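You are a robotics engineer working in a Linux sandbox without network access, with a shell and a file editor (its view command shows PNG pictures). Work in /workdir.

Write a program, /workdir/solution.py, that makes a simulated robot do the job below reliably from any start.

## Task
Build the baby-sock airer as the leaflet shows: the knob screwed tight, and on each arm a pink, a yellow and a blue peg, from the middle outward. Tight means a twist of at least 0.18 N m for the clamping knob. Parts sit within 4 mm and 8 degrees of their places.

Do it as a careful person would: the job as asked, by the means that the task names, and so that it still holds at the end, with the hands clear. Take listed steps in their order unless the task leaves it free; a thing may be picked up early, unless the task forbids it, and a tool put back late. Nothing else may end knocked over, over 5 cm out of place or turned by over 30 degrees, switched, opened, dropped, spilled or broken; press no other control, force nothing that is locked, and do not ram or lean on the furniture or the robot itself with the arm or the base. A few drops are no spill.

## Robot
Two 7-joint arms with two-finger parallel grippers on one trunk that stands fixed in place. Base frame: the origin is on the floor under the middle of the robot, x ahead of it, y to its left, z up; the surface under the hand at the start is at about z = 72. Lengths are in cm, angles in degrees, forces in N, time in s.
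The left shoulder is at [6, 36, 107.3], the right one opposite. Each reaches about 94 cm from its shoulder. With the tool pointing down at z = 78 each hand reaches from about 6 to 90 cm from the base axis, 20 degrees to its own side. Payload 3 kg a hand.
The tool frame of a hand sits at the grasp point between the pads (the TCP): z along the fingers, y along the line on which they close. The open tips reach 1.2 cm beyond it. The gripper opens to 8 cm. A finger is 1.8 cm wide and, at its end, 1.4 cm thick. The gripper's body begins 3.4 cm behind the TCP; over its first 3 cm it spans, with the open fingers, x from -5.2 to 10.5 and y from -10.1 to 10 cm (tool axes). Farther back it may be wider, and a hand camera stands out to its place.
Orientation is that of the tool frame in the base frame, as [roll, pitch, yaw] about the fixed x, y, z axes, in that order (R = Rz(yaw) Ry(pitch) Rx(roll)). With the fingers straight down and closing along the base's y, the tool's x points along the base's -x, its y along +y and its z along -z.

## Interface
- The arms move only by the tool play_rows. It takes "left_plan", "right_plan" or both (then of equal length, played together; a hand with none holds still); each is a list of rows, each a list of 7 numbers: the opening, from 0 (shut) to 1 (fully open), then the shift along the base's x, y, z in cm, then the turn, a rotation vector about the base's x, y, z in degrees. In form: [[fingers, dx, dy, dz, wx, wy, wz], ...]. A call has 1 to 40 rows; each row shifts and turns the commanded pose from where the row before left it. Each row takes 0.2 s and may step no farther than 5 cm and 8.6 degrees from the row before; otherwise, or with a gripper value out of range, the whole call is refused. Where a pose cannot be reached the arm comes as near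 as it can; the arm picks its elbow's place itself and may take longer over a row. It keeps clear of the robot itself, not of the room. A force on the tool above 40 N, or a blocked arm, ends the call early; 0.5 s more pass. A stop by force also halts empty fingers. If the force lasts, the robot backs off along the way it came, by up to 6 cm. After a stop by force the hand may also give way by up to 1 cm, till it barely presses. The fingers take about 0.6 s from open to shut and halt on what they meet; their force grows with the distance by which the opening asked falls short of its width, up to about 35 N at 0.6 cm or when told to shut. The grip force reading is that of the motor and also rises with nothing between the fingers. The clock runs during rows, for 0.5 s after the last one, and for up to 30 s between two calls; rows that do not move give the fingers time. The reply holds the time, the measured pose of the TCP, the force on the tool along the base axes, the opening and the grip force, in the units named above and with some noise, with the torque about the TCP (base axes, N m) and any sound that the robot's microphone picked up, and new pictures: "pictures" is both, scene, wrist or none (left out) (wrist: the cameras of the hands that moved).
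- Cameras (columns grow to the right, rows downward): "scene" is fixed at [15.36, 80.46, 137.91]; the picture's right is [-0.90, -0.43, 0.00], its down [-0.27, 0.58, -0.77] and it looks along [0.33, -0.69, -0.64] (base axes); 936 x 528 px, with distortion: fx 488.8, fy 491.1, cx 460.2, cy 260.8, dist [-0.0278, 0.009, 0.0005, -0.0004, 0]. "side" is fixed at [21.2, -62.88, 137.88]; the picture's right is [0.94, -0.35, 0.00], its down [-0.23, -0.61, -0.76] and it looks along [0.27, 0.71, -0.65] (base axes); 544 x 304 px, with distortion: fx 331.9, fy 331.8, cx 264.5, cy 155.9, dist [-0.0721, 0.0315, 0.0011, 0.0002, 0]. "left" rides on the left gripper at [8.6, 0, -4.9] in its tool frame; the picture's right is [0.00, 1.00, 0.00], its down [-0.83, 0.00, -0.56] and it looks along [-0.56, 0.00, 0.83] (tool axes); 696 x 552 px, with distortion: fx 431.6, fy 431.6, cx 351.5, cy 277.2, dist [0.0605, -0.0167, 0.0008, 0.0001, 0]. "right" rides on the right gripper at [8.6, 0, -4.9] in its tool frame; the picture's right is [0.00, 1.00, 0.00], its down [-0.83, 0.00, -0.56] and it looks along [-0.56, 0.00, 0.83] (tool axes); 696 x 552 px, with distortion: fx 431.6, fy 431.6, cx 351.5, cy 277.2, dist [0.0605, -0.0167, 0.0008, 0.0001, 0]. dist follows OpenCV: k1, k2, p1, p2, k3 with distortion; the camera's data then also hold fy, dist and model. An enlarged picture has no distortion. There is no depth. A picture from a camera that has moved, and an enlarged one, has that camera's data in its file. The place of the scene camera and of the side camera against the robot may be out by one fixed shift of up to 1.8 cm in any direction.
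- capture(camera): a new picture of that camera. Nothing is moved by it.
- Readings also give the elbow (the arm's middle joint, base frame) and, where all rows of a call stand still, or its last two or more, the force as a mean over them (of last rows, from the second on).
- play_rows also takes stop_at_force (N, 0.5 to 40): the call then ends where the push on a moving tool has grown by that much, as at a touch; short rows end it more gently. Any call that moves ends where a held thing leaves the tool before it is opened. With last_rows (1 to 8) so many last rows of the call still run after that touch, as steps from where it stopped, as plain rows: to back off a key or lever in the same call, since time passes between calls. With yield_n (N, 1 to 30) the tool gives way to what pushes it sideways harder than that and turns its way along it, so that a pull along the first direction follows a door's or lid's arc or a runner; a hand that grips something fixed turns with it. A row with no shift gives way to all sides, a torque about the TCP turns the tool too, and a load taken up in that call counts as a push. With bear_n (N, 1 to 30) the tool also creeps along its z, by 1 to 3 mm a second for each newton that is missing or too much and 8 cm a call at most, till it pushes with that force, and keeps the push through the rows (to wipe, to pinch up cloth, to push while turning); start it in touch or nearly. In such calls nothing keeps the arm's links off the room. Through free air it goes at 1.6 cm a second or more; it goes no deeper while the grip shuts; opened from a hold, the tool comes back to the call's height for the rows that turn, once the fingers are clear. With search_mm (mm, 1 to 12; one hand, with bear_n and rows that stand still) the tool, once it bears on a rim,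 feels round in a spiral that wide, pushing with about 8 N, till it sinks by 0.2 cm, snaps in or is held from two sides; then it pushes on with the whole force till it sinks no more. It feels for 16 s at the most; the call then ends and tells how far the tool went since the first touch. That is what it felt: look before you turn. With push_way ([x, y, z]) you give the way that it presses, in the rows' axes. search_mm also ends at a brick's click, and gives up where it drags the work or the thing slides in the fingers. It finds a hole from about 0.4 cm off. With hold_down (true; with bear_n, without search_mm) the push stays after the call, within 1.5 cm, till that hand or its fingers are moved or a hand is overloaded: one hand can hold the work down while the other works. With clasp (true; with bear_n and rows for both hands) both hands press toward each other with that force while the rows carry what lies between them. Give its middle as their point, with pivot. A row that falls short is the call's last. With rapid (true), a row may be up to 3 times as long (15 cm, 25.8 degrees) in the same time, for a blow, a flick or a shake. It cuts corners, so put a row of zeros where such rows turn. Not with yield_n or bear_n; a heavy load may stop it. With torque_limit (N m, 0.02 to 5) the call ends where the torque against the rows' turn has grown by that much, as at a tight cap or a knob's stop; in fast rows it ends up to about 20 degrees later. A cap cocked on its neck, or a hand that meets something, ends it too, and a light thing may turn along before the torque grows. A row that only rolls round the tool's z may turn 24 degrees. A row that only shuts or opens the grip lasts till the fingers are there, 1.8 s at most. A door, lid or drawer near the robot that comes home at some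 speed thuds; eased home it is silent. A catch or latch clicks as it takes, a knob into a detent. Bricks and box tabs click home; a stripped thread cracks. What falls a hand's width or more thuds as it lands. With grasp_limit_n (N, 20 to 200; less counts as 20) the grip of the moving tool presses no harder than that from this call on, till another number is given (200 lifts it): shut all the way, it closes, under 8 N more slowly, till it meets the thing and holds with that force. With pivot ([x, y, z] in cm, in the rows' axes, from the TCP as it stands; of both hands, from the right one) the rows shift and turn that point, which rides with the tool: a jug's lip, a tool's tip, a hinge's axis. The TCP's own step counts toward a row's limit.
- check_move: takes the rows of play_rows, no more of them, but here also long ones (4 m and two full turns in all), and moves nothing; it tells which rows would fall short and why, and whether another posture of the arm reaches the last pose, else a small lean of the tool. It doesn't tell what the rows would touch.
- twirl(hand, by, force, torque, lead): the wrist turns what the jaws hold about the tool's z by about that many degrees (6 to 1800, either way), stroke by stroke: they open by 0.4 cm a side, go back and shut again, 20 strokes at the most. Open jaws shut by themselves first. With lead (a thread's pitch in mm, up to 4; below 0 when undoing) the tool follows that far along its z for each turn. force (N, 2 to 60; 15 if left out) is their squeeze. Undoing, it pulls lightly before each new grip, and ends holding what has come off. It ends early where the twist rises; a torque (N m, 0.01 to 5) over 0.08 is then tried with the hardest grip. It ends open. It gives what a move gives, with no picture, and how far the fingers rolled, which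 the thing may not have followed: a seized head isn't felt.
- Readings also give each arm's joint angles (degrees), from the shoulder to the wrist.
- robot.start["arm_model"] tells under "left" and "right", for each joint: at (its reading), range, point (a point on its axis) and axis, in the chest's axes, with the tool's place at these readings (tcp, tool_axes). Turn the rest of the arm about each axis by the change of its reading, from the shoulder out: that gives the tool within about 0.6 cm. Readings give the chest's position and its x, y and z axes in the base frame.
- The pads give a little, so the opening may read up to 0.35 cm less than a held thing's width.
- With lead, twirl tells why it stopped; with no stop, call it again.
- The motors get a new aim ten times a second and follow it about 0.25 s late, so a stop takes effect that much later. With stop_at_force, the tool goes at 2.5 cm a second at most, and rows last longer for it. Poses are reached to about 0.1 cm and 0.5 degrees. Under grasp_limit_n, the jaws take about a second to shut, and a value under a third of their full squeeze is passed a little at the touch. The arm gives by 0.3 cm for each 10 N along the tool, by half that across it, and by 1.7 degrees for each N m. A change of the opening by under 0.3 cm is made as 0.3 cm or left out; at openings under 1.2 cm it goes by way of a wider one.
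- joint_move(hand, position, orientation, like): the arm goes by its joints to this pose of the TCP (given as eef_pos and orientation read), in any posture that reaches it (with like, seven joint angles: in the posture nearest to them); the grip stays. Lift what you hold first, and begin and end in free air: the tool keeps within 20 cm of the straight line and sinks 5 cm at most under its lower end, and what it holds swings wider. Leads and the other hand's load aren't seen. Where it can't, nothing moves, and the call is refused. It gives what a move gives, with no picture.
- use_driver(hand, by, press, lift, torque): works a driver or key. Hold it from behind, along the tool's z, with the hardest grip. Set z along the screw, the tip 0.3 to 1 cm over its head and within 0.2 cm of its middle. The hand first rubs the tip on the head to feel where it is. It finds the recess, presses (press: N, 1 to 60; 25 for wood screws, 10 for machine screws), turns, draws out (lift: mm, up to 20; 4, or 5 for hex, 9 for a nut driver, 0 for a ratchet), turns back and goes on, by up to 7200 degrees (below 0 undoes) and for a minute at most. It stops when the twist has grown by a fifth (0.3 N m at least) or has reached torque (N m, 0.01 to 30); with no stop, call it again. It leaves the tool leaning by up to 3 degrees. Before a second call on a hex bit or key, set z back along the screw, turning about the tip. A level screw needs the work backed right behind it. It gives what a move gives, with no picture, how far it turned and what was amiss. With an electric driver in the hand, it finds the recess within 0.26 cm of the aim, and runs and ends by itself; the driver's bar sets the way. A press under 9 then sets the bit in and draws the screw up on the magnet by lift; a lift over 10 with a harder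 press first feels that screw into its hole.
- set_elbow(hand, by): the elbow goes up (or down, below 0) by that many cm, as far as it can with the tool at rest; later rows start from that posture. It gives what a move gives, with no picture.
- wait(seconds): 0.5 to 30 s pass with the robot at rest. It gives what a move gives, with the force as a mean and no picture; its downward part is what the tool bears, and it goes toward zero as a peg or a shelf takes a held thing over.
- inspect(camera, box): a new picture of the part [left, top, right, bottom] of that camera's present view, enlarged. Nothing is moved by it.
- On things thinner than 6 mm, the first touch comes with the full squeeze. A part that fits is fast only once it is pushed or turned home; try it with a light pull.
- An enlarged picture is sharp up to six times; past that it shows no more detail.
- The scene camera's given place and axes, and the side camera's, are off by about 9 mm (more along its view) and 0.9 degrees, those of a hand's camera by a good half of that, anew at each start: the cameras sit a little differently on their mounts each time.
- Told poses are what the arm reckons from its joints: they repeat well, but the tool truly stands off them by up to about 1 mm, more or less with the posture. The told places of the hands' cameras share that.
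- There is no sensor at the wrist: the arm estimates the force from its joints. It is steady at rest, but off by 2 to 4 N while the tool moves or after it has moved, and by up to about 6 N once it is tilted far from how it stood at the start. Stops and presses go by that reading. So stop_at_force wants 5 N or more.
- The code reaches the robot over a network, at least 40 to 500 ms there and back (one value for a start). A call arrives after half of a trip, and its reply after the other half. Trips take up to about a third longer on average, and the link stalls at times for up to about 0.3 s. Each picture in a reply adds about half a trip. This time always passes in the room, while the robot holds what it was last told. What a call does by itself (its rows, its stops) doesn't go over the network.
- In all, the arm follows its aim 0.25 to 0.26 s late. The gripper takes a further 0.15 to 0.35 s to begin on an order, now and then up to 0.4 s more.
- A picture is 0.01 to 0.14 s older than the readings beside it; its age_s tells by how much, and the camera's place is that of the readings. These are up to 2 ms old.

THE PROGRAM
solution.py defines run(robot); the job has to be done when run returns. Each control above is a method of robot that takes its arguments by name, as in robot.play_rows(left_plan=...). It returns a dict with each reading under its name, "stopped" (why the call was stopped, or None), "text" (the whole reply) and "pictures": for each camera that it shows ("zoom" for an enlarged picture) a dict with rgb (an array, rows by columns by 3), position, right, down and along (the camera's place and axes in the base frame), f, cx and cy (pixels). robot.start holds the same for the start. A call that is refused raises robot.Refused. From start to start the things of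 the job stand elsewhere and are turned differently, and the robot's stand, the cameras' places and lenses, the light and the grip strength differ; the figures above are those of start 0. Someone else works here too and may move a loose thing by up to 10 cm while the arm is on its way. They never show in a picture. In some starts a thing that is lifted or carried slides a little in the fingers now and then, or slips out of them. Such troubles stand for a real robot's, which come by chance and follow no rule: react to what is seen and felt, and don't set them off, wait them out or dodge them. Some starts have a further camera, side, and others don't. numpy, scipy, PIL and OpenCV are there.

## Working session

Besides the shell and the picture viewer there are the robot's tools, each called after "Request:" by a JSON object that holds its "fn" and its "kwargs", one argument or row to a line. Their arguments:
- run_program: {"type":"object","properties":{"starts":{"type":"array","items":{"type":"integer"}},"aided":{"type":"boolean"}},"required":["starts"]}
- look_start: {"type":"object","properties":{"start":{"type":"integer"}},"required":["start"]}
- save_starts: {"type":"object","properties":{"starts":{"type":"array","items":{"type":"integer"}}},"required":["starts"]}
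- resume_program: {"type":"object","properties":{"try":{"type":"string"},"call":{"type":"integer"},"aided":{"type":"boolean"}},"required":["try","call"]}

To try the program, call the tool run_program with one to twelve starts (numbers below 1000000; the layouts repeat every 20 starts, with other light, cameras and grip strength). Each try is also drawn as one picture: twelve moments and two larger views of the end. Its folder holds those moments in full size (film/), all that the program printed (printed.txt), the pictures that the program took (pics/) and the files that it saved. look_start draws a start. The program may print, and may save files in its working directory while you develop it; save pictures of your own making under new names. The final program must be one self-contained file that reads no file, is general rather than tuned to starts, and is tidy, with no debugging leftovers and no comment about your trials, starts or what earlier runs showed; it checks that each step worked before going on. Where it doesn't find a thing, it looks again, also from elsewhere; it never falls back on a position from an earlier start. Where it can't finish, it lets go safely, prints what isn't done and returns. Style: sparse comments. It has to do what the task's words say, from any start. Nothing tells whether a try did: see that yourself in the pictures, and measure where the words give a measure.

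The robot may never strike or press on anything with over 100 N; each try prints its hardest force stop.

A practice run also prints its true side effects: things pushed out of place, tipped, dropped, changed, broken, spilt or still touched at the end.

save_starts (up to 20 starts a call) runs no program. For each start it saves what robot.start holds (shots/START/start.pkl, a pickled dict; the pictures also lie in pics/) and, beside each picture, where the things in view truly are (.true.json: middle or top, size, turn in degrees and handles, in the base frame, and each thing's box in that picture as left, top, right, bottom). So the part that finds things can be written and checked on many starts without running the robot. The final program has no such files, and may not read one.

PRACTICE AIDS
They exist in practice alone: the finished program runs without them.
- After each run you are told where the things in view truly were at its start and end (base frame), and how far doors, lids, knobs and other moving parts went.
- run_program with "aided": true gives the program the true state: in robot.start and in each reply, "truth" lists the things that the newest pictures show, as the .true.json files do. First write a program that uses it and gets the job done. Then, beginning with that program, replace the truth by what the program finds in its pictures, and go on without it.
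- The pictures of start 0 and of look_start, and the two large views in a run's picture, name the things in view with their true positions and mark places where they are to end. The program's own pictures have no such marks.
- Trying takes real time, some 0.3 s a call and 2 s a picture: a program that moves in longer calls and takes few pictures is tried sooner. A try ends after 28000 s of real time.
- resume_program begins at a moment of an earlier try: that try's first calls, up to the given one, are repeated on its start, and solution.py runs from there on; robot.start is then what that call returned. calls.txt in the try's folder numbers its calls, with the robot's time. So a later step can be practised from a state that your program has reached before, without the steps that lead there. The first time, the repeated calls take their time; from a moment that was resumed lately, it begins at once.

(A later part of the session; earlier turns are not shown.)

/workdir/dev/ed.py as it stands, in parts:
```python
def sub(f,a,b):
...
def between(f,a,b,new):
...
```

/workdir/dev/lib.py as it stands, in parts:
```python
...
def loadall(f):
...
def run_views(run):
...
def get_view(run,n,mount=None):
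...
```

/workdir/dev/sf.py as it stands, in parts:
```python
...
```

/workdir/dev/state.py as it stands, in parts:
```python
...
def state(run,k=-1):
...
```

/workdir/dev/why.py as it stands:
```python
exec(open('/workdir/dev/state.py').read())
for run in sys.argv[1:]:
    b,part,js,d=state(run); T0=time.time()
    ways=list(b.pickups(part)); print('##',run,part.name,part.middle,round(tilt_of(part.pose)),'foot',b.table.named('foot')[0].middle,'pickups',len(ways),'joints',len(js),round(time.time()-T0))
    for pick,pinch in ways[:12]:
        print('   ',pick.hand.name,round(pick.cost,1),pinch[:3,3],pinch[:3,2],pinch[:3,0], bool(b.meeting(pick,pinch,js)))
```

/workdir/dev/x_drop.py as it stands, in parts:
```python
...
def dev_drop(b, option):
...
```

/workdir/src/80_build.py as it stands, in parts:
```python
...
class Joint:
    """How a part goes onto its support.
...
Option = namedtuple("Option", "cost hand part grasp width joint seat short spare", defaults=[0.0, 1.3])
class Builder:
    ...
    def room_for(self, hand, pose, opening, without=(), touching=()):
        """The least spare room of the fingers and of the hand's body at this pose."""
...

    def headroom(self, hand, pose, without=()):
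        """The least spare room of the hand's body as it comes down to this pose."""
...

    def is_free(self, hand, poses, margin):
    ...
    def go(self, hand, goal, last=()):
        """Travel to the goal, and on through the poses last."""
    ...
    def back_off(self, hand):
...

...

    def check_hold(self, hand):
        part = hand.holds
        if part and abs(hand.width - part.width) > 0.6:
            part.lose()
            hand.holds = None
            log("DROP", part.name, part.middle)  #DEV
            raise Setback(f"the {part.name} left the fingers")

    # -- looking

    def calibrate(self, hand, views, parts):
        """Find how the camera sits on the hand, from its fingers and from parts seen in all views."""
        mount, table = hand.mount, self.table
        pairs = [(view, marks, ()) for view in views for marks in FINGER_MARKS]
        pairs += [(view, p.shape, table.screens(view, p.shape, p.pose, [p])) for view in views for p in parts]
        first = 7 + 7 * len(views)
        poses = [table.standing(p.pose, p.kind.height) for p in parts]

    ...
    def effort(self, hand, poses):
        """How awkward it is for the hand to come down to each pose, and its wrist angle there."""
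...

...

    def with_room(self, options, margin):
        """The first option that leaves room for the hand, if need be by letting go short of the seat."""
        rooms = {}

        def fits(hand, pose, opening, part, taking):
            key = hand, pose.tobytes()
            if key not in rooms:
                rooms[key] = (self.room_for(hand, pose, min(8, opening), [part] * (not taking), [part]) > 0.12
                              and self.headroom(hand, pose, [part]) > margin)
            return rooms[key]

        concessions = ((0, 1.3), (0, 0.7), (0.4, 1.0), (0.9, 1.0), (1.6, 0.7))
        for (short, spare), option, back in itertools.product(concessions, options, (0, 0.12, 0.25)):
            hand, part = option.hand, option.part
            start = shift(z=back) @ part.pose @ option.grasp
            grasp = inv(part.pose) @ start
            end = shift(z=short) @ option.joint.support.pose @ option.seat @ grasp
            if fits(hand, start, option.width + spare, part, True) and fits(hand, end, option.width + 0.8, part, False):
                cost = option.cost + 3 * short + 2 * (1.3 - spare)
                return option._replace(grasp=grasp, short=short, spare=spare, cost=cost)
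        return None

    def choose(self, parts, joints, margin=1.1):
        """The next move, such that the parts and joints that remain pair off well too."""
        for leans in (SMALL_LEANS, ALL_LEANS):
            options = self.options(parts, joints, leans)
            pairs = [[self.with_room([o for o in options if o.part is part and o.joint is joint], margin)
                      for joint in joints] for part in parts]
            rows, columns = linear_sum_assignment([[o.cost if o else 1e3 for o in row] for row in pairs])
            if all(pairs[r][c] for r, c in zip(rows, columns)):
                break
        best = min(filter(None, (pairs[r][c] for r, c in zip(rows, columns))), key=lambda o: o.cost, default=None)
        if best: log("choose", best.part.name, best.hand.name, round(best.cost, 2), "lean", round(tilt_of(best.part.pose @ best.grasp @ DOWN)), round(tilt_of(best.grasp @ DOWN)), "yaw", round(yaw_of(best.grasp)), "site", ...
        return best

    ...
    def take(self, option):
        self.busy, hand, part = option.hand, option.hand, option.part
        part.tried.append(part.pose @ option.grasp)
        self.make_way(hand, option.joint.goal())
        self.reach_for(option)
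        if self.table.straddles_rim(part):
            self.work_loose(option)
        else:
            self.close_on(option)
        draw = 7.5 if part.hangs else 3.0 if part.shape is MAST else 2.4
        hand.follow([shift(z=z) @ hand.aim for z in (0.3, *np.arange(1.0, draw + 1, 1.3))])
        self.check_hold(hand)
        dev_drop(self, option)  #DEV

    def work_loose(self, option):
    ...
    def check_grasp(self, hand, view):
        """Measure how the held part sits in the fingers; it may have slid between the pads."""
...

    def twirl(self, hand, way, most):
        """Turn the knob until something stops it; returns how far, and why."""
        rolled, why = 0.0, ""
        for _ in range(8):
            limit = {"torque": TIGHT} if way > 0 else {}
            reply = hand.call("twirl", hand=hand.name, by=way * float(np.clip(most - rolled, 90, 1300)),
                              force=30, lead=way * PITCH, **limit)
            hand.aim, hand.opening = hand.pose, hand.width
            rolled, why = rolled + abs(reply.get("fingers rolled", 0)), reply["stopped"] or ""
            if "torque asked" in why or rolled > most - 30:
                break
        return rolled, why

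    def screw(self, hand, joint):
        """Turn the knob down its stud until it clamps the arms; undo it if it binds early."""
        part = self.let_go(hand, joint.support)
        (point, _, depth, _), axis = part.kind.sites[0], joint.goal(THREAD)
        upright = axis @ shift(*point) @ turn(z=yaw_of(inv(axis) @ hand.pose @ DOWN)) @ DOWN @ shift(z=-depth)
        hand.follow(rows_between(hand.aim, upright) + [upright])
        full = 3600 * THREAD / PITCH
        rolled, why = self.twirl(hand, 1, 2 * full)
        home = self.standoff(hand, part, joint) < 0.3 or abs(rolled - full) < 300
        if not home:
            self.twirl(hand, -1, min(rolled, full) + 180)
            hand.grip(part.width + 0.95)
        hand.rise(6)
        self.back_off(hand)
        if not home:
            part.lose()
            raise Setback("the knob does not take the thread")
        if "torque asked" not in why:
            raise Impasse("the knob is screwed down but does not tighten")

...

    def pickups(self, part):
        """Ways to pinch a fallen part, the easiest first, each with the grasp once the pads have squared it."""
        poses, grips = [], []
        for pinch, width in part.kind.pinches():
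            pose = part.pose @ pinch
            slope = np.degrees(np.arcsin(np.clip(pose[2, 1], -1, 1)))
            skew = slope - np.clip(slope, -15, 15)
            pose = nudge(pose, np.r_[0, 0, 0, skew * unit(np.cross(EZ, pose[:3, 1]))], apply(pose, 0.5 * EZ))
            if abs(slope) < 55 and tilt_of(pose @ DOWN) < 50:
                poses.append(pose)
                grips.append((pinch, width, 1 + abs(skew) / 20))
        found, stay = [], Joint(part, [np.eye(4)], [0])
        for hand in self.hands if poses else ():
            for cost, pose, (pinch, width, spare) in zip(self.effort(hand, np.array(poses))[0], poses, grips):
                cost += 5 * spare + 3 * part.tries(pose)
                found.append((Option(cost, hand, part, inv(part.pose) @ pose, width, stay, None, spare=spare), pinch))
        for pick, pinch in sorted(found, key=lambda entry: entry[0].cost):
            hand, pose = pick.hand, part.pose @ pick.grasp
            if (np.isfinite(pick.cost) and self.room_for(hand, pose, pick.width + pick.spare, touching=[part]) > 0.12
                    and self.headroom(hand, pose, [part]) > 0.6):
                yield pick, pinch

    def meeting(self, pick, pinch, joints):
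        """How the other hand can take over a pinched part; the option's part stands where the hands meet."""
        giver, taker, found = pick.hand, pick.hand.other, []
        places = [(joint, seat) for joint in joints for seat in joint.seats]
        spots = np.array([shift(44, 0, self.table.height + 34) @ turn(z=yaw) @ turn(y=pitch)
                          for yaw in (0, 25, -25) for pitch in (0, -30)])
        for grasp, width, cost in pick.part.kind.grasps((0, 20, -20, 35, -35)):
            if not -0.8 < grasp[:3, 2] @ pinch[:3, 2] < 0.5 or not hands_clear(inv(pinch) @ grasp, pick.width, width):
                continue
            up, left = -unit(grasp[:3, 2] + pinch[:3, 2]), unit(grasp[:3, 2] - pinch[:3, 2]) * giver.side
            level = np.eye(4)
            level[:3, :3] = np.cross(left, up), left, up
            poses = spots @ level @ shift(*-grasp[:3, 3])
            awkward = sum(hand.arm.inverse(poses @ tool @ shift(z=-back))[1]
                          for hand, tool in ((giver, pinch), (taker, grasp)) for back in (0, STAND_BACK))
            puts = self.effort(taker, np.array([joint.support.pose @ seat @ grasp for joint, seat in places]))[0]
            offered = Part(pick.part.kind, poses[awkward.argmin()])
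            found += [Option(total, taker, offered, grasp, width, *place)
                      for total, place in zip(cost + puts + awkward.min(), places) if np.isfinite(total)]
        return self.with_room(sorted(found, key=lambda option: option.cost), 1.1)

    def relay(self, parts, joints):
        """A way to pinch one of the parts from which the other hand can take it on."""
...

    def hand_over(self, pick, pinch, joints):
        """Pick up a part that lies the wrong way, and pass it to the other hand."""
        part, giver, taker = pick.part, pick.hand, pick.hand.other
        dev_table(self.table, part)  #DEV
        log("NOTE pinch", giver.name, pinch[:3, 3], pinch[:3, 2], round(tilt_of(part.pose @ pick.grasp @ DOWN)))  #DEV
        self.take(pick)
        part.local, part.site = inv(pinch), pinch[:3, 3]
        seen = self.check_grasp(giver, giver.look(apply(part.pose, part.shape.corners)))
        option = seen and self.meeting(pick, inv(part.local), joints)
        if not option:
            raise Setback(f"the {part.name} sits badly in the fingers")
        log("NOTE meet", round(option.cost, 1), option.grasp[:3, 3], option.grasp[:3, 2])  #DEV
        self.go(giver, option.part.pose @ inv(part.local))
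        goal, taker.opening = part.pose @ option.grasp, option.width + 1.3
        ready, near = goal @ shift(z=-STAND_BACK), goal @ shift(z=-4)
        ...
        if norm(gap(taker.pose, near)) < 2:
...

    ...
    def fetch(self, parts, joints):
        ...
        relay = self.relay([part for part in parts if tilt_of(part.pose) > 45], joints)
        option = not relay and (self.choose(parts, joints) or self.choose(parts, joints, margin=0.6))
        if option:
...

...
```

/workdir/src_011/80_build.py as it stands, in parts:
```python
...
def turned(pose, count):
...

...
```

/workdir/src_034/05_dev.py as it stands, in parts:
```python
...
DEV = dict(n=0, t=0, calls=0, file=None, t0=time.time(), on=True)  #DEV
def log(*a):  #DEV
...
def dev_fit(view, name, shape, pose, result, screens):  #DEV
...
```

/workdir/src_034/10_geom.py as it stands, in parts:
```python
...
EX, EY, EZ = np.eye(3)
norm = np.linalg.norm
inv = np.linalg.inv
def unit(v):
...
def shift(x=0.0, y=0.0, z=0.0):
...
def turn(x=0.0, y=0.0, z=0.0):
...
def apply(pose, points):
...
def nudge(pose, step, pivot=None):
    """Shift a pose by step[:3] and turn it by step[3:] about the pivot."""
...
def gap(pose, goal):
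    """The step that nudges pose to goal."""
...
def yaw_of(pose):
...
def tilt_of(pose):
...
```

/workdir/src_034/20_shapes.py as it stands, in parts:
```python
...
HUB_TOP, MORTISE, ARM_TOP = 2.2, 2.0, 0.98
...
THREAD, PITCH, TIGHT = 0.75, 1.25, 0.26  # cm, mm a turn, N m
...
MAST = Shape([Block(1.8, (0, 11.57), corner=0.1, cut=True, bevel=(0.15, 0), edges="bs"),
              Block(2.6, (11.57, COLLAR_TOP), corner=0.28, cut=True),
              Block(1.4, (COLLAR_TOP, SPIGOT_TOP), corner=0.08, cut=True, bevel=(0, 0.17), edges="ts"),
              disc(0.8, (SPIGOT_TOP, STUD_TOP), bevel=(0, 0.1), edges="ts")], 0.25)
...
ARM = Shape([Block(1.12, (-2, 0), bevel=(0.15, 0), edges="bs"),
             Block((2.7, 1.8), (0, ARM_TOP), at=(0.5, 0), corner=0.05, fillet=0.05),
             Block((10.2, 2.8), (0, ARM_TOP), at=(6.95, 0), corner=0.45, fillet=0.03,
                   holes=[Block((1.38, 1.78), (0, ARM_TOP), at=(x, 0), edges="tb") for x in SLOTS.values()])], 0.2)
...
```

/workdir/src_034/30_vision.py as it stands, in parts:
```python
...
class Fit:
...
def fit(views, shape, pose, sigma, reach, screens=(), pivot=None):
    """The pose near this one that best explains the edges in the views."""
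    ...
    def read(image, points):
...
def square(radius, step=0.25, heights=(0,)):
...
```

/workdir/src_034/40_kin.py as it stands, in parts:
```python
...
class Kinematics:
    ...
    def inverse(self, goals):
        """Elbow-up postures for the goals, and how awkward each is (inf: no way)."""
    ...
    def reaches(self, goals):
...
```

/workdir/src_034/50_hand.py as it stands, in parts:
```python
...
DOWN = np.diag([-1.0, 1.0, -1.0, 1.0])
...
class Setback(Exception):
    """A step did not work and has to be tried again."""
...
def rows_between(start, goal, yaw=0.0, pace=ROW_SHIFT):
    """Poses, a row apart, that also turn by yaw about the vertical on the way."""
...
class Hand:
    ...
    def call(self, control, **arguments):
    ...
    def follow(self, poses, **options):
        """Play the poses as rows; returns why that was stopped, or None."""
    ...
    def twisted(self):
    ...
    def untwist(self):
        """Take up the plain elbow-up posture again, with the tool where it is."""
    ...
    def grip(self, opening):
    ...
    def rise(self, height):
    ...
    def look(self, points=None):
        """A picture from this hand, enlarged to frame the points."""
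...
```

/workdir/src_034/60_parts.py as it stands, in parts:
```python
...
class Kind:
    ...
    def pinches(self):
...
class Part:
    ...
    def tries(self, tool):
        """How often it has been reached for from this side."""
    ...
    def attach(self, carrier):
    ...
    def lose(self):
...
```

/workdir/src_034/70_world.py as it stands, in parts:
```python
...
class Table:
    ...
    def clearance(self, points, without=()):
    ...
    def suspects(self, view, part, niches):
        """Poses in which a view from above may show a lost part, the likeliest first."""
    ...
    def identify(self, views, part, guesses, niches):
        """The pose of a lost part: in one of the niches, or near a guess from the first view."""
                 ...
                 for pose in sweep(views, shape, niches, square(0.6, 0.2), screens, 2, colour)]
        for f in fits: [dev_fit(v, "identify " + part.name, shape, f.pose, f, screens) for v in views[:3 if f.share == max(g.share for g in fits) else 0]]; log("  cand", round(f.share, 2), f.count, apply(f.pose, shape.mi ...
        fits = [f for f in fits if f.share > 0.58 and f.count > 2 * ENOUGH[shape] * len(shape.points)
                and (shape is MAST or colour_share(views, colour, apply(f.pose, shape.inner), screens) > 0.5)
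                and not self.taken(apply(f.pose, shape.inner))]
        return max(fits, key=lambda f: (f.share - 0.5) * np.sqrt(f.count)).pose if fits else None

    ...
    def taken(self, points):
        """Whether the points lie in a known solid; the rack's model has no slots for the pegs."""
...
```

```bash
cd /workdir && sed -n '/\[181 /,$p' runs/034_start32/log.txt | grep -v "cand\|suspect\|identify" | cut -c1-230 | head -16; sed -n '/\[127 /,/\[139 /p' runs/034_start32/log.txt | grep -v "cand\|suspect\|identify" | cut -c1-230
```

```text
[181 401] FOUND knob [61.31 23.5  73.59] tilt 107 yaw 79
[181 401] NOTE pinch left [-0.43 -0.25 -0.84] [0.51 0.29 0.81] 38
[182 412]     . play_ l 32 [62.69 24.69 78.64] F [2.7 1.  1.5] w 5.17 q [ 13  45 -11  95  35  74   6]  
[183 412]   fit 183 knob share 0.98 of 169 moved [-0.05 -0.05  0.11  0.39 -0.52 -0.31] at [61.26 23.45 73.7 ]
[184 414]     . play_ l 9 [62.69 24.55 74.99] F [ 0.6 -0.8  5.7] w 5.12 q [ 12  49 -10  94  36  70   5]  
[184 414]   grasp miss [-0.03 -0.15 -0.23  0.   -0.08 -0.32]
[185 416]     . play_ l 1 [62.71 24.77 74.92] F [2.7 3.4 5. ] w 0.63 q [ 12  50 -10  94  36  70   5]  
[186 418]     . play_ l 1 [62.79 24.65 74.93] F [ 4.7 -0.9  0.9] w 5.1 q [ 12  50 -10  93  36  71   5]  
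[187 419]     . play_ l 4 [62.69 24.64 80.81] F [ 2.   0.7 -0.1] w 5.17 q [ 13  43 -11  96  34  74   7]  
[187 419] SETBACK the fingers missed the knob
[187 419] find knob [61.26 23.45 73.7 ]
[188 422]     . play_ l 7 [ 62.07  23.28 104.83] F [2.6 1.1 0.5] w 7.96 q [ 22  18 -12  95   7  87   8]  
[190 426]     . play_ l 4 [57.32 21.95 91.79] F [0.7 2.1 0.3] w 7.96 q [ 26  10 -10 130   3  40  13]  
[192 429]     . play_ l 12 [61.25 25.83 91.79] F [ 1.1  1.6 -0.8] w 7.96 q [ 14  14  -4 124   2  42 -81]  
[193 429] FOUND knob [61.21 22.05 73.5 ] tilt 108 yaw 157
[193 429] NOTE Not finished: no hand can take the knob to its place
[127 260] FOUND arm [ 50.46 -19.47  74.43] tilt 0 yaw 5
[127 260] choose arm left 5.03 lean 0 0 yaw 0 site [ 5.35 -0.    1.3 ] spare 1.3 short 0
[128 267]     . play_ r 9 [ 39.96 -50.06 107.92] F [ 0.3  0.3 -1. ] w 7.98 q [ 15 -40 -34 148 -23  68  -3]  
[129 269]     . play_ r 4 [ 40.   -66.04 107.86] F [ 0.   1.4 -1.1] w 7.98 q [ 17 -28 -53 134 -24  66 -22]  
[130 271]     . play_ l 1 [ 39.91  60.49 107.91] F [ 1.6  1.2 -0.3] w 4.05 q [ 20 -36 -49 140 -29  69 -12]  
[131 272]     . play_ l 1 [ 39.91  60.49 107.91] F [ 1.6  1.2 -0.3] w 4.05 q [ 20 -36 -49 140 -29  69 -12]  
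[132 274]     . joint l 0 [ 40.01  60.39 108.05] F [1.1 1.7 0.1] w 4.05 q [-34 -23  -1 141  -1  62 -35]  
[133 280]     . play_ l 26 [ 50.08 -19.45  80.24] F [1.4 1.3 0.3] w 4.05 q [  30   52   27   86  -28   49 -108]  
[134 280]   fit 134 arm share 0.98 of 332 moved [ 0.04 -0.    0.01  0.07 -0.18  0.03] at [ 50.49 -19.47  74.44]
[135 283]     . play_ l 10 [ 50.11 -19.46  76.2 ] F [0.1 1.3 1.3] w 4.05 q [  31   57   25   84  -30   46 -107]  
[135 283]   grasp miss [ 0.13 -0.03  0.05 -0.07  0.05 -0.05]
[136 285]     . play_ l 1 [ 50.12 -19.45  76.2 ] F [0.1 1.3 1.4] w 2.73 q [  31   57   25   84  -30   46 -107]  
[137 286]     . play_ l 3 [ 50.15 -19.41  78.46] F [1.3 0.1 0.7] w 2.73 q [  31   54   26   85  -29   48 -107]  
[138 288]     . play_ l 19 [ 51.03 -11.7   92.95] F [1.5 0.7 0.4] w 0.0 q [ 21  31  29 101 -19  53 -94] stopped in row 6 (left hand): the held thing left the tool; the commanded p {'heard': 'thud'}
[138 288] DROP arm [ 51.35 -11.52  91.19]
[138 288] SETBACK the arm left the fingers
[138 288] find arm [ 51.35 -11.52  91.19]
[139 294]     . play_ l 19 [ 40.07  50.   107.95] F [0.4 1.2 0.9] w 0.0 q [-25 -33   3 149   2  63 -24]  
```

```bash
cd /workdir && ls runs/034_start21/film; python3 dev/sf.py 034_start21 116 126 150 034_start32 127 134 183
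```

```text
00_0s.png
01_35s.png
02_54s.png
03_64s.png
04_82s.png
05_100s.png
06_153s.png
07_184s.png
08_226s.png
09_251s.png
10_325s.png
11_406s.png
```

View /tmp/m.png

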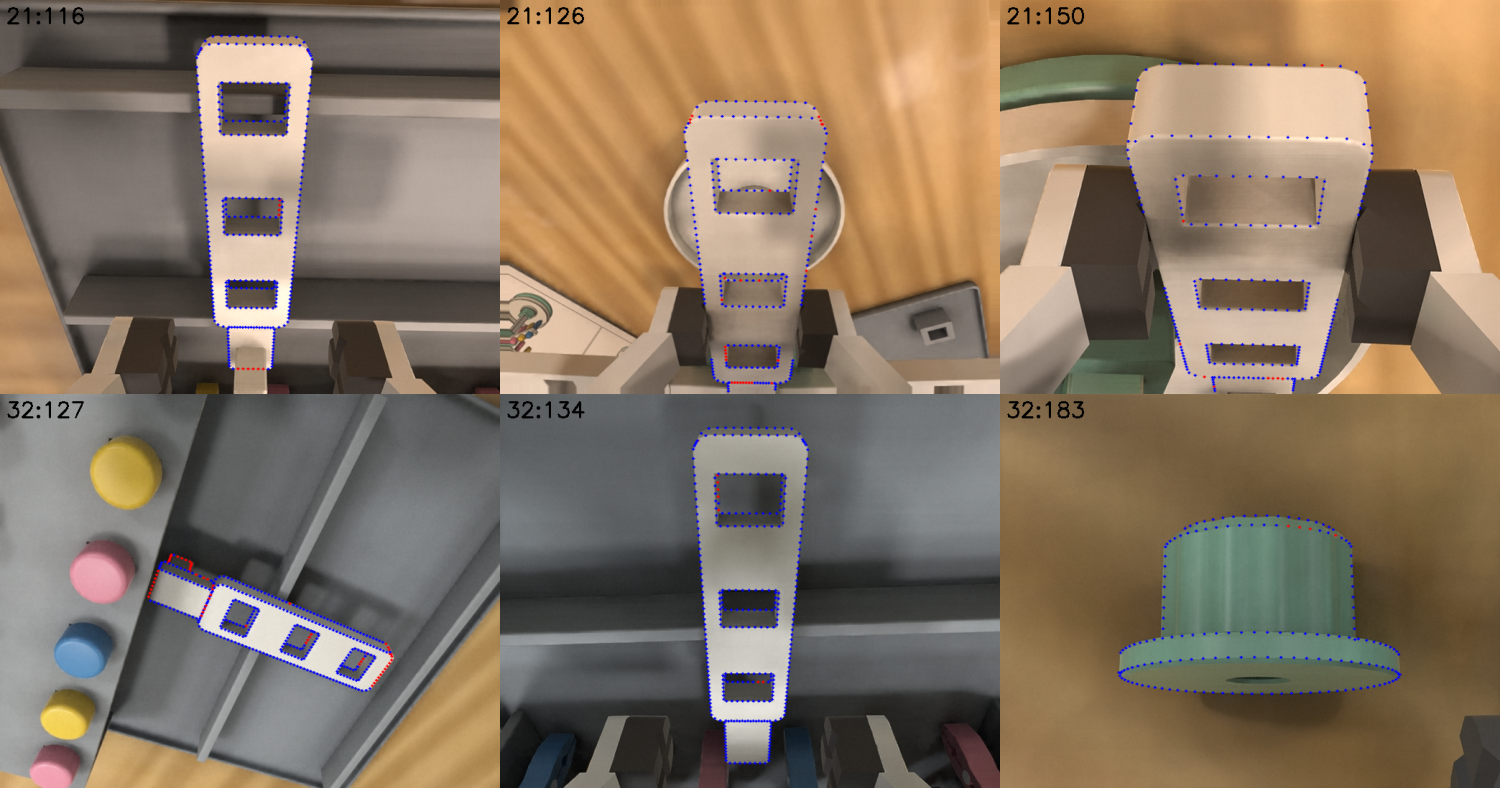

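```bash
cd /workdir && cat dev/mc.py; cat dev/dry.py; cat dev/dryall.sh
```

```text
exec(open('/workdir/dev/state.py').read())
log=lambda *a:0
name=sys.argv[1]; rng=np.random.default_rng(1); out=[]
for i in range(int(sys.argv[2])):
    b=world(i); t=b.table; foot=t.named('foot')[0].pose
    def put(p,pose): p.pose=pose; p.seated=True
    put(t.named('dish')[0],foot@shift(z=1.6)); hub=foot@shift(z=1.6+COLLAR_TOP)
    if name!='mast': put(t.named('mast')[0],foot@shift(z=1.6))
    if name not in('mast','hub'):
        put(t.named('hub')[0],hub)
        for p,k in zip(t.named('arm')[name=='arm':],rng.permutation(4)[:(rng.integers(4) if name=='arm' else 4)]): put(p,hub@turn(z=90*k)@shift(2,0,HUB_TOP))
    part=t.named(name)[0]; home=part.middle
    while True:
        rest=part.kind.falls[rng.integers(len(part.kind.falls))]
        if len(sys.argv)>3: rest=turn(x=rng.uniform(12,60)*rng.choice([-1,1]))
        yaw=yaw_of(part.home)+rng.uniform(-40,40) if name=='arm' and i%2 else rng.uniform(0,360)
        pose=turn(z=yaw)@rest@shift(*-part.shape.middle); xy=home[:2]+rng.uniform(-10,10,2)
        pose=shift(*xy,rng.choice([72.55,75]if name=='arm' else [72.55])-apply(pose,part.shape.points)[:,2].min())@pose
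        pts=apply(pose,part.shape.points)
        if t.clearance(np.vstack([pts+k*EZ for k in np.arange(0,6,.5)]),[part])>0 and 28<xy[0]<66: break
    part.pose=pose; js=joints_for(b,part); T0=time.time(); r='direct'
    if 1:
        n=0; r=None
        for pick,pinch in b.pickups(part):
            n+=1
            if b.meeting(pick,pinch,js): r=f'pass{n}'; break
        r=r or (b.choose([part],js,0.6) and 'direct') or f'FAIL{n}(i{i},tilt{tilt_of(pose):.0f},d{norm(xy-foot[:2,3]):.0f})'
    out.append(r)
print(name,' '.join(out))
exec(open('/workdir/dev/lib.py').read())
def world(st):
    class R: start=pickle.load(open(f'/workdir/shots/{st%20}/start.pkl','rb'))
    b=Builder(R); t=b.table; T=truth(st)
    for n in ('foot','dish','mast','hub'):
        t.parts+=[Part(KINDS[n],p) for s,p in T if s is KINDS[n].shape]
    arms=[p for s,p in T if s is ARM]; pegs=np.array([p[:3,3] for s,p in T if s is PEG]); yaw=yaw_of(arms[0])
    loc=apply(turn(z=-yaw),pegs); al=apply(turn(z=-yaw),np.array([p[:3,3] for p in arms]))
    best=min(((sum(min(abs(y-c-s) for s in range(-10,11,4)) for y in loc[:,1])+sum(min(abs(y-c-s) for s in (-9,-3,3,9)) for y in al[:,1]),c) for c in loc[:,1].max()-np.arange(-10,11,4)))[1]
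    rack=turn(z=yaw)@shift((loc[:,0].min()+loc[:,0].max())/2,best,72); t.rack=rack
    for y in (-9,-3,3,9): t.parts.append(Part(KINDS['arm'],turn(z=yaw)@shift(al[0,0],best+y,74.9)))
    for i,s in enumerate(RACK_SLOTS): t.parts.append(Part(KINDS[list(SLOTS)[i%3]+' peg'],rack@shift(*s,RACK_TOP)@turn(z=90)))
    d,m,h=[t.named(n)[0].middle for n in ('dish','mast','hub')]
    t.parts.append(Part(KINDS['knob'],shift(*(t.named('mast')[0].pose@shift(0,18.4))[:2,3],72.5)))
    t.tray=t.named('mast')[0].pose@turn(z=90)@shift(8.8,8.57,-0.5)
    for h in b.hands: h.wood=np.zeros(3)
    b.busy=b.left; b.front=t.named('foot')[0].middle[0]+15
    return b
def fake(b):
    b.survey=lambda:0
    def take(o):
        h,p,g,w=o[1:5]; b.busy=h
        h.aim=h.pose=p.pose@g; h.joints=h.arm.inverse(h.pose)[0][0]; p.attach(h); h.holds=p; h.width=w; h.opening=0
    def insert(h,j):
        h.pose=h.aim=j.goal(3)@inv(h.holds.local); h.joints=h.arm.inverse(h.pose)[0][0]
    def release(h,j):
        p=h.holds; p.attach(j.support); p.local=j.seat; h.holds=None
    b.take=take; b.insert=insert; b.release=b.screw=release; b.make_way=b.park=b.find_airer=b.look_over=lambda *a:1
if __name__=='__main__':
  for st in map(int,sys.argv[1:]):
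    b=world(st); out=[]; fake(b); T0=time.time()
    log=lambda *a: out.append(f'{a[1][:1]}{a[2][0].upper()}{a[3]:.0f}'+(f's{a[-1]}' if a[-1] else '')+('t' if a[-3]<1.3 else '')+(f'x{a[-5][0]:.0f}' if a[1]=='arm' and abs(a[-5][0]-5.35)>.6 else '')) if a[0]=='choose' else 0
    try: b.build()
    except (Setback,Impasse) as e: out.append(str(e))
    print(st,round(time.time()-T0),' '.join(out),flush=True)
def plan_view(b,extra=(),out='/tmp/m.png'):
    im=np.full((620,1100,3),255,np.uint8); f=lambda p:(int(550-p[1]*7),int(640-p[0]*7))
    for s,p in b.table.solids():
        for q in apply(p,s.points): cv2.circle(im,f(q),1,(0,0,0) if q[2]<84 else (255,0,0),-1)
    for pts in extra:
        for q in pts: cv2.circle(im,f(q),1,(0,0,255),-1)
    cv2.imwrite(out,im)
cd /workdir; (python3 dev/dry.py 0 1 2 3 4 5 6 7 8 9 > /tmp/a.txt 2>&1 & python3 dev/dry.py 10 11 12 13 14 15 16 17 18 19 > /tmp/b.txt 2>&1; wait); cat /tmp/a.txt /tmp/b.txt
```

```bash
cd /workdir && cat > /tmp/e.py <<'EOF'
exec(open('/workdir/dev/ed.py').read())
between('80_build.py','    def check_hold(','    # -- looking','''    def check_hold(self, hand):
        """Where the opening has changed, shut the fingers again and see what is left between them."""
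        part = hand.holds
        if not part or abs(hand.width - part.width) < 0.075:
            return
        log("NOTE width", part.width, hand.width)  #DEV
        hand.grip(0)
        before, part.width = part.width, hand.width
        if hand.width < 0.25:
            part.lose()
            hand.holds = None
            log("DROP", part.name, part.middle)  #DEV
            raise Setback(f"the {part.name} left the fingers")
        if abs(hand.width - before) > 0.4:
            raise Setback(f"the {part.name} slipped in the fingers")

''')
sub('80_build.py','''        draw = 7.5 if part.hangs else 3.0 if part.shape is MAST else 2.4
        hand.follow([shift(z=z) @ hand.aim for z in (0.3, *np.arange(1.0, draw + 1, 1.3))])
        self.check_hold(hand)
        dev_drop(self, option)  #DEV
''','''        hand.follow(self.way_out(hand, 7.5 if part.hangs else 4.9 if part.shape is MAST else 2.3))
        part.home = shift(*gap(part.home, part.pose)[:2]) @ part.home
        self.check_hold(hand)
        dev_drop(self, option)  #DEV

    def way_out(self, hand, lift):
        """Poses that lift the held part, or draw it from under whatever overhangs it."""
        part, table = hand.holds, self.table
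        column = apply(part.pose, part.shape.points[::3]) + np.arange(lift, 18, 0.5)[:, None, None] * EZ
        column = column.reshape(-1, 3)
        if table.clearance(column, [part]) < 0.1:
            for offset in sorted(square(12, 1.5, (0.6, 1.3, 2.3)), key=norm):
                raised = shift(z=offset[2]) @ hand.aim
                way = [raised, *rows_between(raised, shift(*offset) @ hand.aim, pace=1)]
                if (table.clearance(column + offset * (1, 1, 0), [part]) > 0.8 and self.is_free(hand, way, 0.1)
                        and self.headroom(hand, way[-1], [part]) > 0.3 and hand.arm.reaches(way)):
                    log("NOTE way out", offset)  #DEV
                    return way
            log("NOTE no way out")  #DEV
        return [shift(z=z) @ hand.aim for z in (0.3, *np.arange(1, lift + 0.1, 1.3))]
''')
between('80_build.py','        found, stay = [], Joint(part','    def meeting(','''        found, stay = [], Joint(part, [np.eye(4)], [0])
        for hand in self.hands if poses else ():
            for cost, pose, (pinch, width, spare) in zip(self.effort(hand, np.array(poses))[0], poses, grips):
                room = 5 * self.room_for(hand, pose, width + spare, touching=[part]) if np.isfinite(cost) else 0
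                room = min(room, self.headroom(hand, pose, [part]) - 0.3) if room > 0 else 0
                if room > 0:
                    cost += 5 * spare + 3 * part.tries(pose) + 6 * max(0, 0.6 - room)
                    pick = Option(cost, hand, part, inv(part.pose) @ pose, width, stay, None, spare=spare)
                    found.append((pick, pinch))
        return sorted(found, key=lambda entry: entry[0].cost)

''')
between('80_build.py','        seen = self.check_grasp(giver','        goal, taker.opening =','''        seen = False
        for _ in range(2):
            seen |= self.check_grasp(giver, giver.look(apply(part.pose, part.shape.corners)))
            option = seen and self.meeting(pick, inv(part.local), joints)
            if not option:
                raise Setback(f"the {part.name} sits badly in the fingers")
            log("NOTE meet", round(option.cost, 1), option.grasp[:3, 3], option.grasp[:3, 2])  #DEV
            self.go(giver, option.part.pose @ inv(part.local))
        taker.untwist()
''')
sub('80_build.py','''        for _ in range(8):
            limit =''','''        for _ in range(8):
            if rolled and hand.twisted():
                self.come_afresh(hand)
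            limit =''')
sub('80_build.py','''    def twirl(self, hand, way, most):''','''    def come_afresh(self, hand):
        """Leave the knob, and come back to it in an easier posture."""
        poses = turned(hand.aim, 12)
        pose = poses[hand.arm.inverse(poses)[1].argmin()]
        log("NOTE afresh", hand.joints)  #DEV
        hand.grip(5)
        hand.rise(6)
        self.go(hand, shift(z=4) @ pose)
        hand.follow(rows_between(hand.aim, pose, pace=0.5), stop_at_force=8)

    def twirl(self, hand, way, most):''')
sub('70_world.py','''        for f in fits: [dev_fit(v, "identify''','''        fits += [fit(views, ARM, f.pose @ shift(z=ARM_TOP) @ turn(x=180), (0.2, 0.2, 0.1, 1, 1, 1), 0.3, screens)
                 for f in fits if shape is ARM and f.share > 0.58]
        for f in fits: [dev_fit(v, "identify''')
sub('70_world.py','''                and not self.taken(apply(f.pose, shape.inner))]''','''                and apply(f.pose, shape.points)[:, 2].min() > self.height - 0.7
                and not self.taken(apply(f.pose, shape.inner))]''')
EOF
python3 /tmp/e.py; dev/make.sh
grep -h "twirl" runs/0{27,29,31}_*/log.txt | sed -E 's/.*twirl (.) .* q \[ *([-0-9]+) +([-0-9]+) +([-0-9]+).*/\1 \4/' | awk '{a=$2<0?-$2:$2; b=int(a/15)*15; c[$1" "b]++} END{for(k in c)print k,c[k]}' | sort -k1,1 -k2n
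python3 dev/why.py 034_start25 034_start26 034_start32 034_start36 034_start37 034_start38 2>&1 | cut -c1-200
```

```text
2120 solution.py
l 0 6
l 15 33
l 30 22
l 45 18
l 60 14
## 034_start25 mast [39.47  16.751 73.475] 88 foot [49.166  8.229 74.267] pickups 3 joints 1 1
    right 15.7 [-0.    -0.845  8.089] [ 0.     0.995 -0.105] [0.    0.105 0.995] True
    right 15.7 [-0.    -0.845  8.089] [ 0.     0.995 -0.105] [-0.    -0.105 -0.995] True
    left 15.8 [-0.    -0.845  8.089] [ 0.     0.995 -0.105] [-0.    -0.105 -0.995] True
## 034_start26 blue peg [ 48.91  -18.852  79.453] 84 foot [52.059 -0.447 74.226] pickups 2 joints 1 0
    right 5.0 [-0.845  0.    -4.011] [ 0.995 -0.    -0.105] [ 0.105 -0.     0.995] False
    right 7.5 [-0.808  0.    -3.837] [ 0.951 -0.    -0.309] [ 0.309 -0.     0.951] False
## 034_start32 knob [61.205 22.052 73.503] 108 foot [52.08  13.251 74.392] pickups 1 joints 1 1
    left 10.2 [-0.61   0.163 -0.719] [ 0.718 -0.192  0.669] [ 0.646 -0.173 -0.743] True
## 034_start36 arm [53.352 -1.237 73.452] 178 foot [48.909 14.606 74.4  ] pickups 0 joints 1 1
## 034_start37 arm [49.164 -6.665 72.991] 9 foot [48.739  6.735 74.304] pickups 6 joints 1 1
    left 5.4 [11.2   0.    1.34] [ 0.  0. -1.] [-1.  0.  0.] False
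    left 5.4 [11.2   0.    1.34] [ 0.  0. -1.] [ 1. -0.  0.] False
    right 5.4 [11.2   0.    1.34] [ 0.  0. -1.] [-1.  0.  0.] False
    right 5.4 [11.2   0.    1.34] [ 0.  0. -1.] [ 1. -0.  0.] False
    left 8.2 [11.377  0.     1.321] [-0.208  0.    -0.978] [-0.978  0.     0.208] False
    right 8.2 [11.377  0.     1.321] [-0.208  0.    -0.978] [-0.978  0.     0.208] False
## 034_start38 blue peg [52.344  2.949 73.609] 92 foot [55.306 25.691 74.287] pickups 0 joints 1 0
```

```bash
cd /workdir && ls dev; (python3 dev/mc.py arm 20; python3 dev/mc.py mast 20) > /tmp/a.txt 2>&1 & (cd /workdir; python3 dev/mc.py knob 20; python3 dev/mc.py hub 20; python3 dev/mc.py "pink peg" 20) > /tmp/b.txt 2>&1; wait; cat /tmp/a.txt /tmp/b.txt
```

```text
arms.py
ba.py
base.py
dry.py
dryall.sh
ed.py
fing.py
fing2.py
fits.py
ho.py
last.py
lib.py
lines.npy
make.sh
mc.py
mont.py
mounts.pkl
replay.py
resume.py
rough.py
sf.py
state.py
sum.py
why.py
widths.py
x_cap.py
x_drop.py
x_lean.py
x_pry.py
x_tw.py
x_two.py
x_wait.py
arm pass15 pass9 FAIL0(i2,tilt90,d29) pass1 pass13 pass13 pass7 pass1 pass1 pass14 pass1 pass1 pass2 pass12 pass6 pass1 pass17 pass1 pass1 pass1
mast pass1 pass1 pass1 pass1 pass1 pass1 pass1 pass1 pass1 pass1 pass1 pass1 pass1 pass1 pass1 pass1 direct pass2 pass1 pass1
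knob pass3 pass5 pass39 pass5 pass3 pass3 pass37 pass51 pass1 pass39 pass5 pass9 pass3 pass3 pass9 pass5 pass30 pass1 pass35 pass35
hub pass9 pass5 pass8 pass9 pass9 pass13 pass8 pass3 pass5 pass5 pass9 pass13 pass5 pass9 pass9 pass9 pass13 pass5 pass5 pass3
pink peg pass1 pass1 pass7 pass1 pass9 direct pass7 pass1 direct pass1 pass1 pass1 pass1 pass1 pass7 pass1 pass2 direct pass2 pass1
```

```bash
cd /workdir && cat > /tmp/e.py <<'EOF'
exec(open('/workdir/dev/ed.py').read())
between('80_build.py','    def come_afresh(','    def screw(','''    def come_afresh(self, hand):
        """Leave the knob, and come back to it in an easier posture."""
        poses = turned(hand.aim, 12)
        pose = poses[hand.arm.inverse(poses)[1].argmin()]
        log("NOTE afresh", hand.joints)  #DEV
        hand.grip(5)
        hand.rise(6)
        self.back_off(hand)
        self.go(hand, shift(z=4) @ pose)
        hand.follow(rows_between(hand.aim, pose, pace=0.5), stop_at_force=8)

    def twirl(self, hand, way, most):
        """Turn the knob until something stops it; returns how far, and whether it is tight."""
        rolled, limit = 0.0, {"torque": TIGHT} if way > 0 else {}
        for _ in range(8):
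            reply = hand.call("twirl", hand=hand.name, by=way * float(np.clip(most - rolled, 90, 1300)),
                              force=30, lead=way * PITCH, **limit)
            hand.aim, hand.opening = hand.pose, hand.width
            gained, tight = abs(reply.get("fingers rolled", 0)), "torque asked" in (reply["stopped"] or "")
            rolled += gained
            if tight or rolled > most - 30:
                break
            if gained < 45:
                self.come_afresh(hand)
        return rolled, tight

''')
sub('80_build.py','rolled, why = self.twirl(hand, 1, 2 * full)','rolled, tight = self.twirl(hand, 1, 2 * full)')
sub('80_build.py','if "torque asked" not in why:','if not tight:')
between('80_build.py','    def pickups(','    def meeting(','''    def pickups(self, part):
        """Ways to pinch a fallen part, the easiest first, each with the grasp once the pads have squared it."""
        poses, grips = [], []
        for (pinch, width), back in itertools.product(part.kind.pinches(), (0, 0.3)):
            pose = shift(z=back) @ part.pose @ pinch
            slope = np.degrees(np.arcsin(np.clip(pose[2, 1], -1, 1)))
            skew = slope - np.clip(slope, -15, 15)
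            pose = nudge(pose, np.r_[0, 0, 0, skew * unit(np.cross(EZ, pose[:3, 1]))], apply(pose, 0.5 * EZ))
            if abs(slope) < 55 and tilt_of(pose @ DOWN) < 50:
                poses.append(pose)
                grips.append((pinch, width, 1 + abs(skew) / 20, back))
        found, stay = [], Joint(part, [np.eye(4)], [0])
        for hand in self.hands if poses else ():
            for cost, pose, (pinch, width, spare, back) in zip(self.effort(hand, np.array(poses))[0], poses, grips):
                room = 5 * self.room_for(hand, pose, width + spare, touching=[part]) if np.isfinite(cost) else 0
                room = min(room, self.headroom(hand, pose, [part]) - 0.3) if room > 0 else 0
                if room > 0:
                    cost += 5 * spare + 12 * back + 3 * part.tries(pose) + 6 * max(0, 0.6 - room)
                    pick = Option(cost, hand, part, inv(part.pose) @ pose, width, stay, None, spare=spare)
                    found.append((pick, pinch))
        return sorted(found, key=lambda entry: entry[0].cost)

''')
sub('80_build.py','def with_room(self, options, margin):','def with_room(self, options, cramped=False):')
sub('80_build.py','''        rooms = {}

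        def fits(''','''        rooms, margin = {}, 0.6 if cramped else 1.1

        def fits(''')
sub('80_build.py','''        for (short, spare), option, back in itertools.product(concessions, options, (0, 0.12, 0.25)):''','''        backs = (0, 0.12, 0.25, 0.45) if cramped else (0, 0.12, 0.25)
        for (short, spare), option, back in itertools.product(concessions, options, backs):''')
sub('80_build.py','def choose(self, parts, joints, margin=1.1):','def choose(self, parts, joints, cramped=False):')
sub('80_build.py','and o.joint is joint], margin)','and o.joint is joint], cramped)')
sub('80_build.py','key=lambda option: option.cost), 1.1)','key=lambda option: option.cost))')
sub('80_build.py','self.choose(parts, joints, margin=0.6)','self.choose(parts, joints, cramped=True)')
EOF
python3 /tmp/e.py; dev/make.sh; sed -i 's/b.choose(\[part\],js,0.6)/b.choose([part],js,True)/' dev/mc.py
cat > dev/why.py <<'EOF'
exec(open('/workdir/dev/state.py').read())
for run in sys.argv[1:]:
    b,part,js,d=state(run); T0=time.time()
    ways=list(b.pickups(part)); print('##',run,part.name,part.middle,round(tilt_of(part.pose)),'pickups',len(ways),round(time.time()-T0))
    r=b.relay([part],js); o=b.choose([part],js,True); print('   relay',r and (r[0].hand.name,round(r[0].cost,1)),'direct',o and round(o.cost,1),round(time.time()-T0))
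    o=r[0] if r else o
    if o:
        h=o.hand; h.aim=h.pose=part.pose@o.grasp; part.attach(h); h.holds=part; h.width=o.width; h.opening=0
        print('   way out',gap(h.aim,b.way_out(h,2.3)[-1]),round(time.time()-T0))
EOF
python3 dev/why.py 034_start25 034_start26 034_start32 034_start36 034_start37 034_start38 2>&1 | cut -c1-200; cat dev/last.py | head -30; grep -h "twirl" runs/0{27,29,31,34}_*/log.txt | sed -E 's/.*\] ([a-z].*)?\{/\1{/' | sed -E 's/.*q \[[^]]*\]//' | sed -E 's/[0-9]+(\.[0-9]+)?/N/g' | sort | uniq -c | cut -c1-330
```

```text
2122 solution.py
## 034_start25 mast [39.47  16.751 73.475] 88 pickups 40 1
   relay ('right', np.float64(15.7)) direct None 3
   way out [0.  0.  2.3 0.  0.  0. ] 3
## 034_start26 blue peg [ 48.91  -18.852  79.453] 84 pickups 11 0
   relay ('right', np.float64(10.3)) direct None 3
   way out [0.  0.  2.3 0.  0.  0. ] 3
## 034_start32 knob [61.205 22.052 73.503] 108 pickups 3 2
   relay ('left', np.float64(10.2)) direct None 6
   way out [0.  0.  2.3 0.  0.  0. ] 6
## 034_start36 arm [53.352 -1.237 73.452] 178 pickups 1 2
   relay None direct None 4
## 034_start37 arm [49.164 -6.665 72.991] 9 pickups 20 2
   relay None direct None 8
## 034_start38 blue peg [52.344  2.949 73.609] 92 pickups 0 0
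   relay None direct None 1
exec(open('/workdir/dev/lib.py').read())
d=sorted(glob.glob('/workdir/runs/*'))[-1]
fs=sorted(glob.glob(d+'/pics/*.png'),key=lambda g:int(g.split('/')[-1].split('_')[0]))[-int(sys.argv[1]):]
print(fs)
sheet([cv2.imread(f)[:,:,::-1] for f in fs],3,460)
     74   {'fingers rolled': N, 'strokes': N}
      6 the arm has no room for the strokes {'fingers rolled': N, 'strokes': N}
     36 the twist at the wrist rose to the torque asked for {'fingers rolled': N, 'strokes': N}
```

```bash
cd /workdir && cat > dev/refind.py <<'EOF'
exec(open('/workdir/dev/state.py').read())
log=lambda *a:0
for run in sys.argv[1:]:
    ns=list(run_views(run))
    for k,d in enumerate(loadall(f'/workdir/runs/{run}/tables.pkl')):
        if not d['parts'][d['i']][2] or d['parts'][d['i']][0]!='arm': continue
        b,part,js,d=state(run,k); t=b.table; T0=time.time()
        views=[get_view(run,n) for n in [n for n in ns if n>d['n']][:3]]
        niches=[part.home,*d['niches']]; g=t.suspects(views[0],part,niches)
        spots=np.array([apply(x,ARM.middle) for x in g]); near=norm(spots-spots[0],axis=1)<norm(ARM.high-ARM.low)/2+4
        p=t.identify(views,part,list(itertools.compress(g,near))[:8],niches)
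        print(run,d['n'],None if p is None else (apply(p,ARM.middle),round(tilt_of(p)),round(yaw_of(p))),round(time.time()-T0),flush=True)
EOF
python3 dev/refind.py 034_start21 034_start32 034_start35 034_start26 > /tmp/a.txt 2>&1 & python3 dev/refind.py 034_start27 034_start36 034_start37 034_start42 031_start21 031_start27 > /tmp/b.txt 2>&1; wait; cat /tmp/a.txt /tmp/b.txt; grep -h "FOUND arm" runs/031_start2[17]/log.txt
```

```text
034_start21 58 (array([ 55.514, -23.564,  74.396]), 0, -3) 49
034_start21 130 (array([45.075,  1.885, 76.896]), 165, -100) 46
034_start21 161 (array([40.877, -2.107, 73.481]), 178, -66) 44
034_start32 121 (array([ 50.456, -19.466,  74.428]), 0, 5) 41
034_start32 138 (array([ 51.155, -12.443,  73.947]), 17, 17) 44
034_start35 77 (array([ 56.205, -29.048,  73.96 ]), 17, 8) 42
034_start35 113 (array([ 57.527, -23.756,  73.754]), 15, 19) 43
034_start26 106 (array([ 58.189, -32.093,  73.723]), 16, 24) 34
034_start27 91 (array([57.174, -1.18 , 73.343]), 91, -16) 52
034_start36 92 (array([53.352, -1.237, 73.452]), 178, 53) 40
034_start37 58 (array([49.164, -6.665, 72.991]), 9, -42) 43
034_start42 104 (array([ 48.757, -21.542,  74.039]), 24, 59) 46
031_start21 51 (array([ 52.285, -21.521,  73.954]), 18, -7) 40
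031_start27 94 (array([ 53.576, -10.152,  73.791]), 52, -17) 42
031_start27 126 (array([ 54.481, -30.036,  74.372]), 0, -1) 43
[57 138] FOUND arm [ 52.28 -21.52  73.95] tilt 18 yaw -7
[101 228] FOUND arm [ 53.58 -10.15  73.79] tilt 52 yaw -17
[132 316] FOUND arm [ 54.48 -30.04  74.37] tilt 0 yaw -1
```

```bash
cd /workdir && python3 dev/sf.py 034_start21 60 62 64 116; sed 's/^log=lambda.*//; s/if not d\[/if k or not d[/' dev/refind.py > /tmp/r.py; python3 /tmp/r.py 034_start21 | grep -v "fit "
```

```text
  suspect 1.62 [ 55.793 -23.619  73.754] 0 0
  suspect 1.61 [ 55.711 -23.55   73.754] 0 -7
  suspect 1.6 [ 55.301 -23.308  75.692] 0 0
  suspect 1.47 [ 55.612 -23.792  75.648] 180 -7
  suspect 1.45 [ 55.675 -23.641  75.714] 180 0
  cand 0.91 1300 [ 55.511 -23.559  76.392] 180 0.97
  cand 0.95 1140 [ 55.514 -23.564  74.396] 0 0.94
  cand 0.95 1144 [ 55.514 -23.564  74.396] 0 0.94
  cand 0.91 1300 [ 55.511 -23.56   76.391] 180 0.97
  cand 0.53 1143 [ 54.637 -23.523  74.309] 0 0.64
  cand 0.95 1140 [ 55.514 -23.565  74.396] 0 0.94
  cand 0.91 1296 [ 55.511 -23.557  76.392] 180 0.97
  cand 0.91 1296 [ 55.511 -23.557  76.392] 180 0.97
  cand 0.95 1140 [ 55.514 -23.565  74.396] 0 0.94
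034_start21 58 (array([ 55.514, -23.564,  74.396]), 0, -3) 32
```

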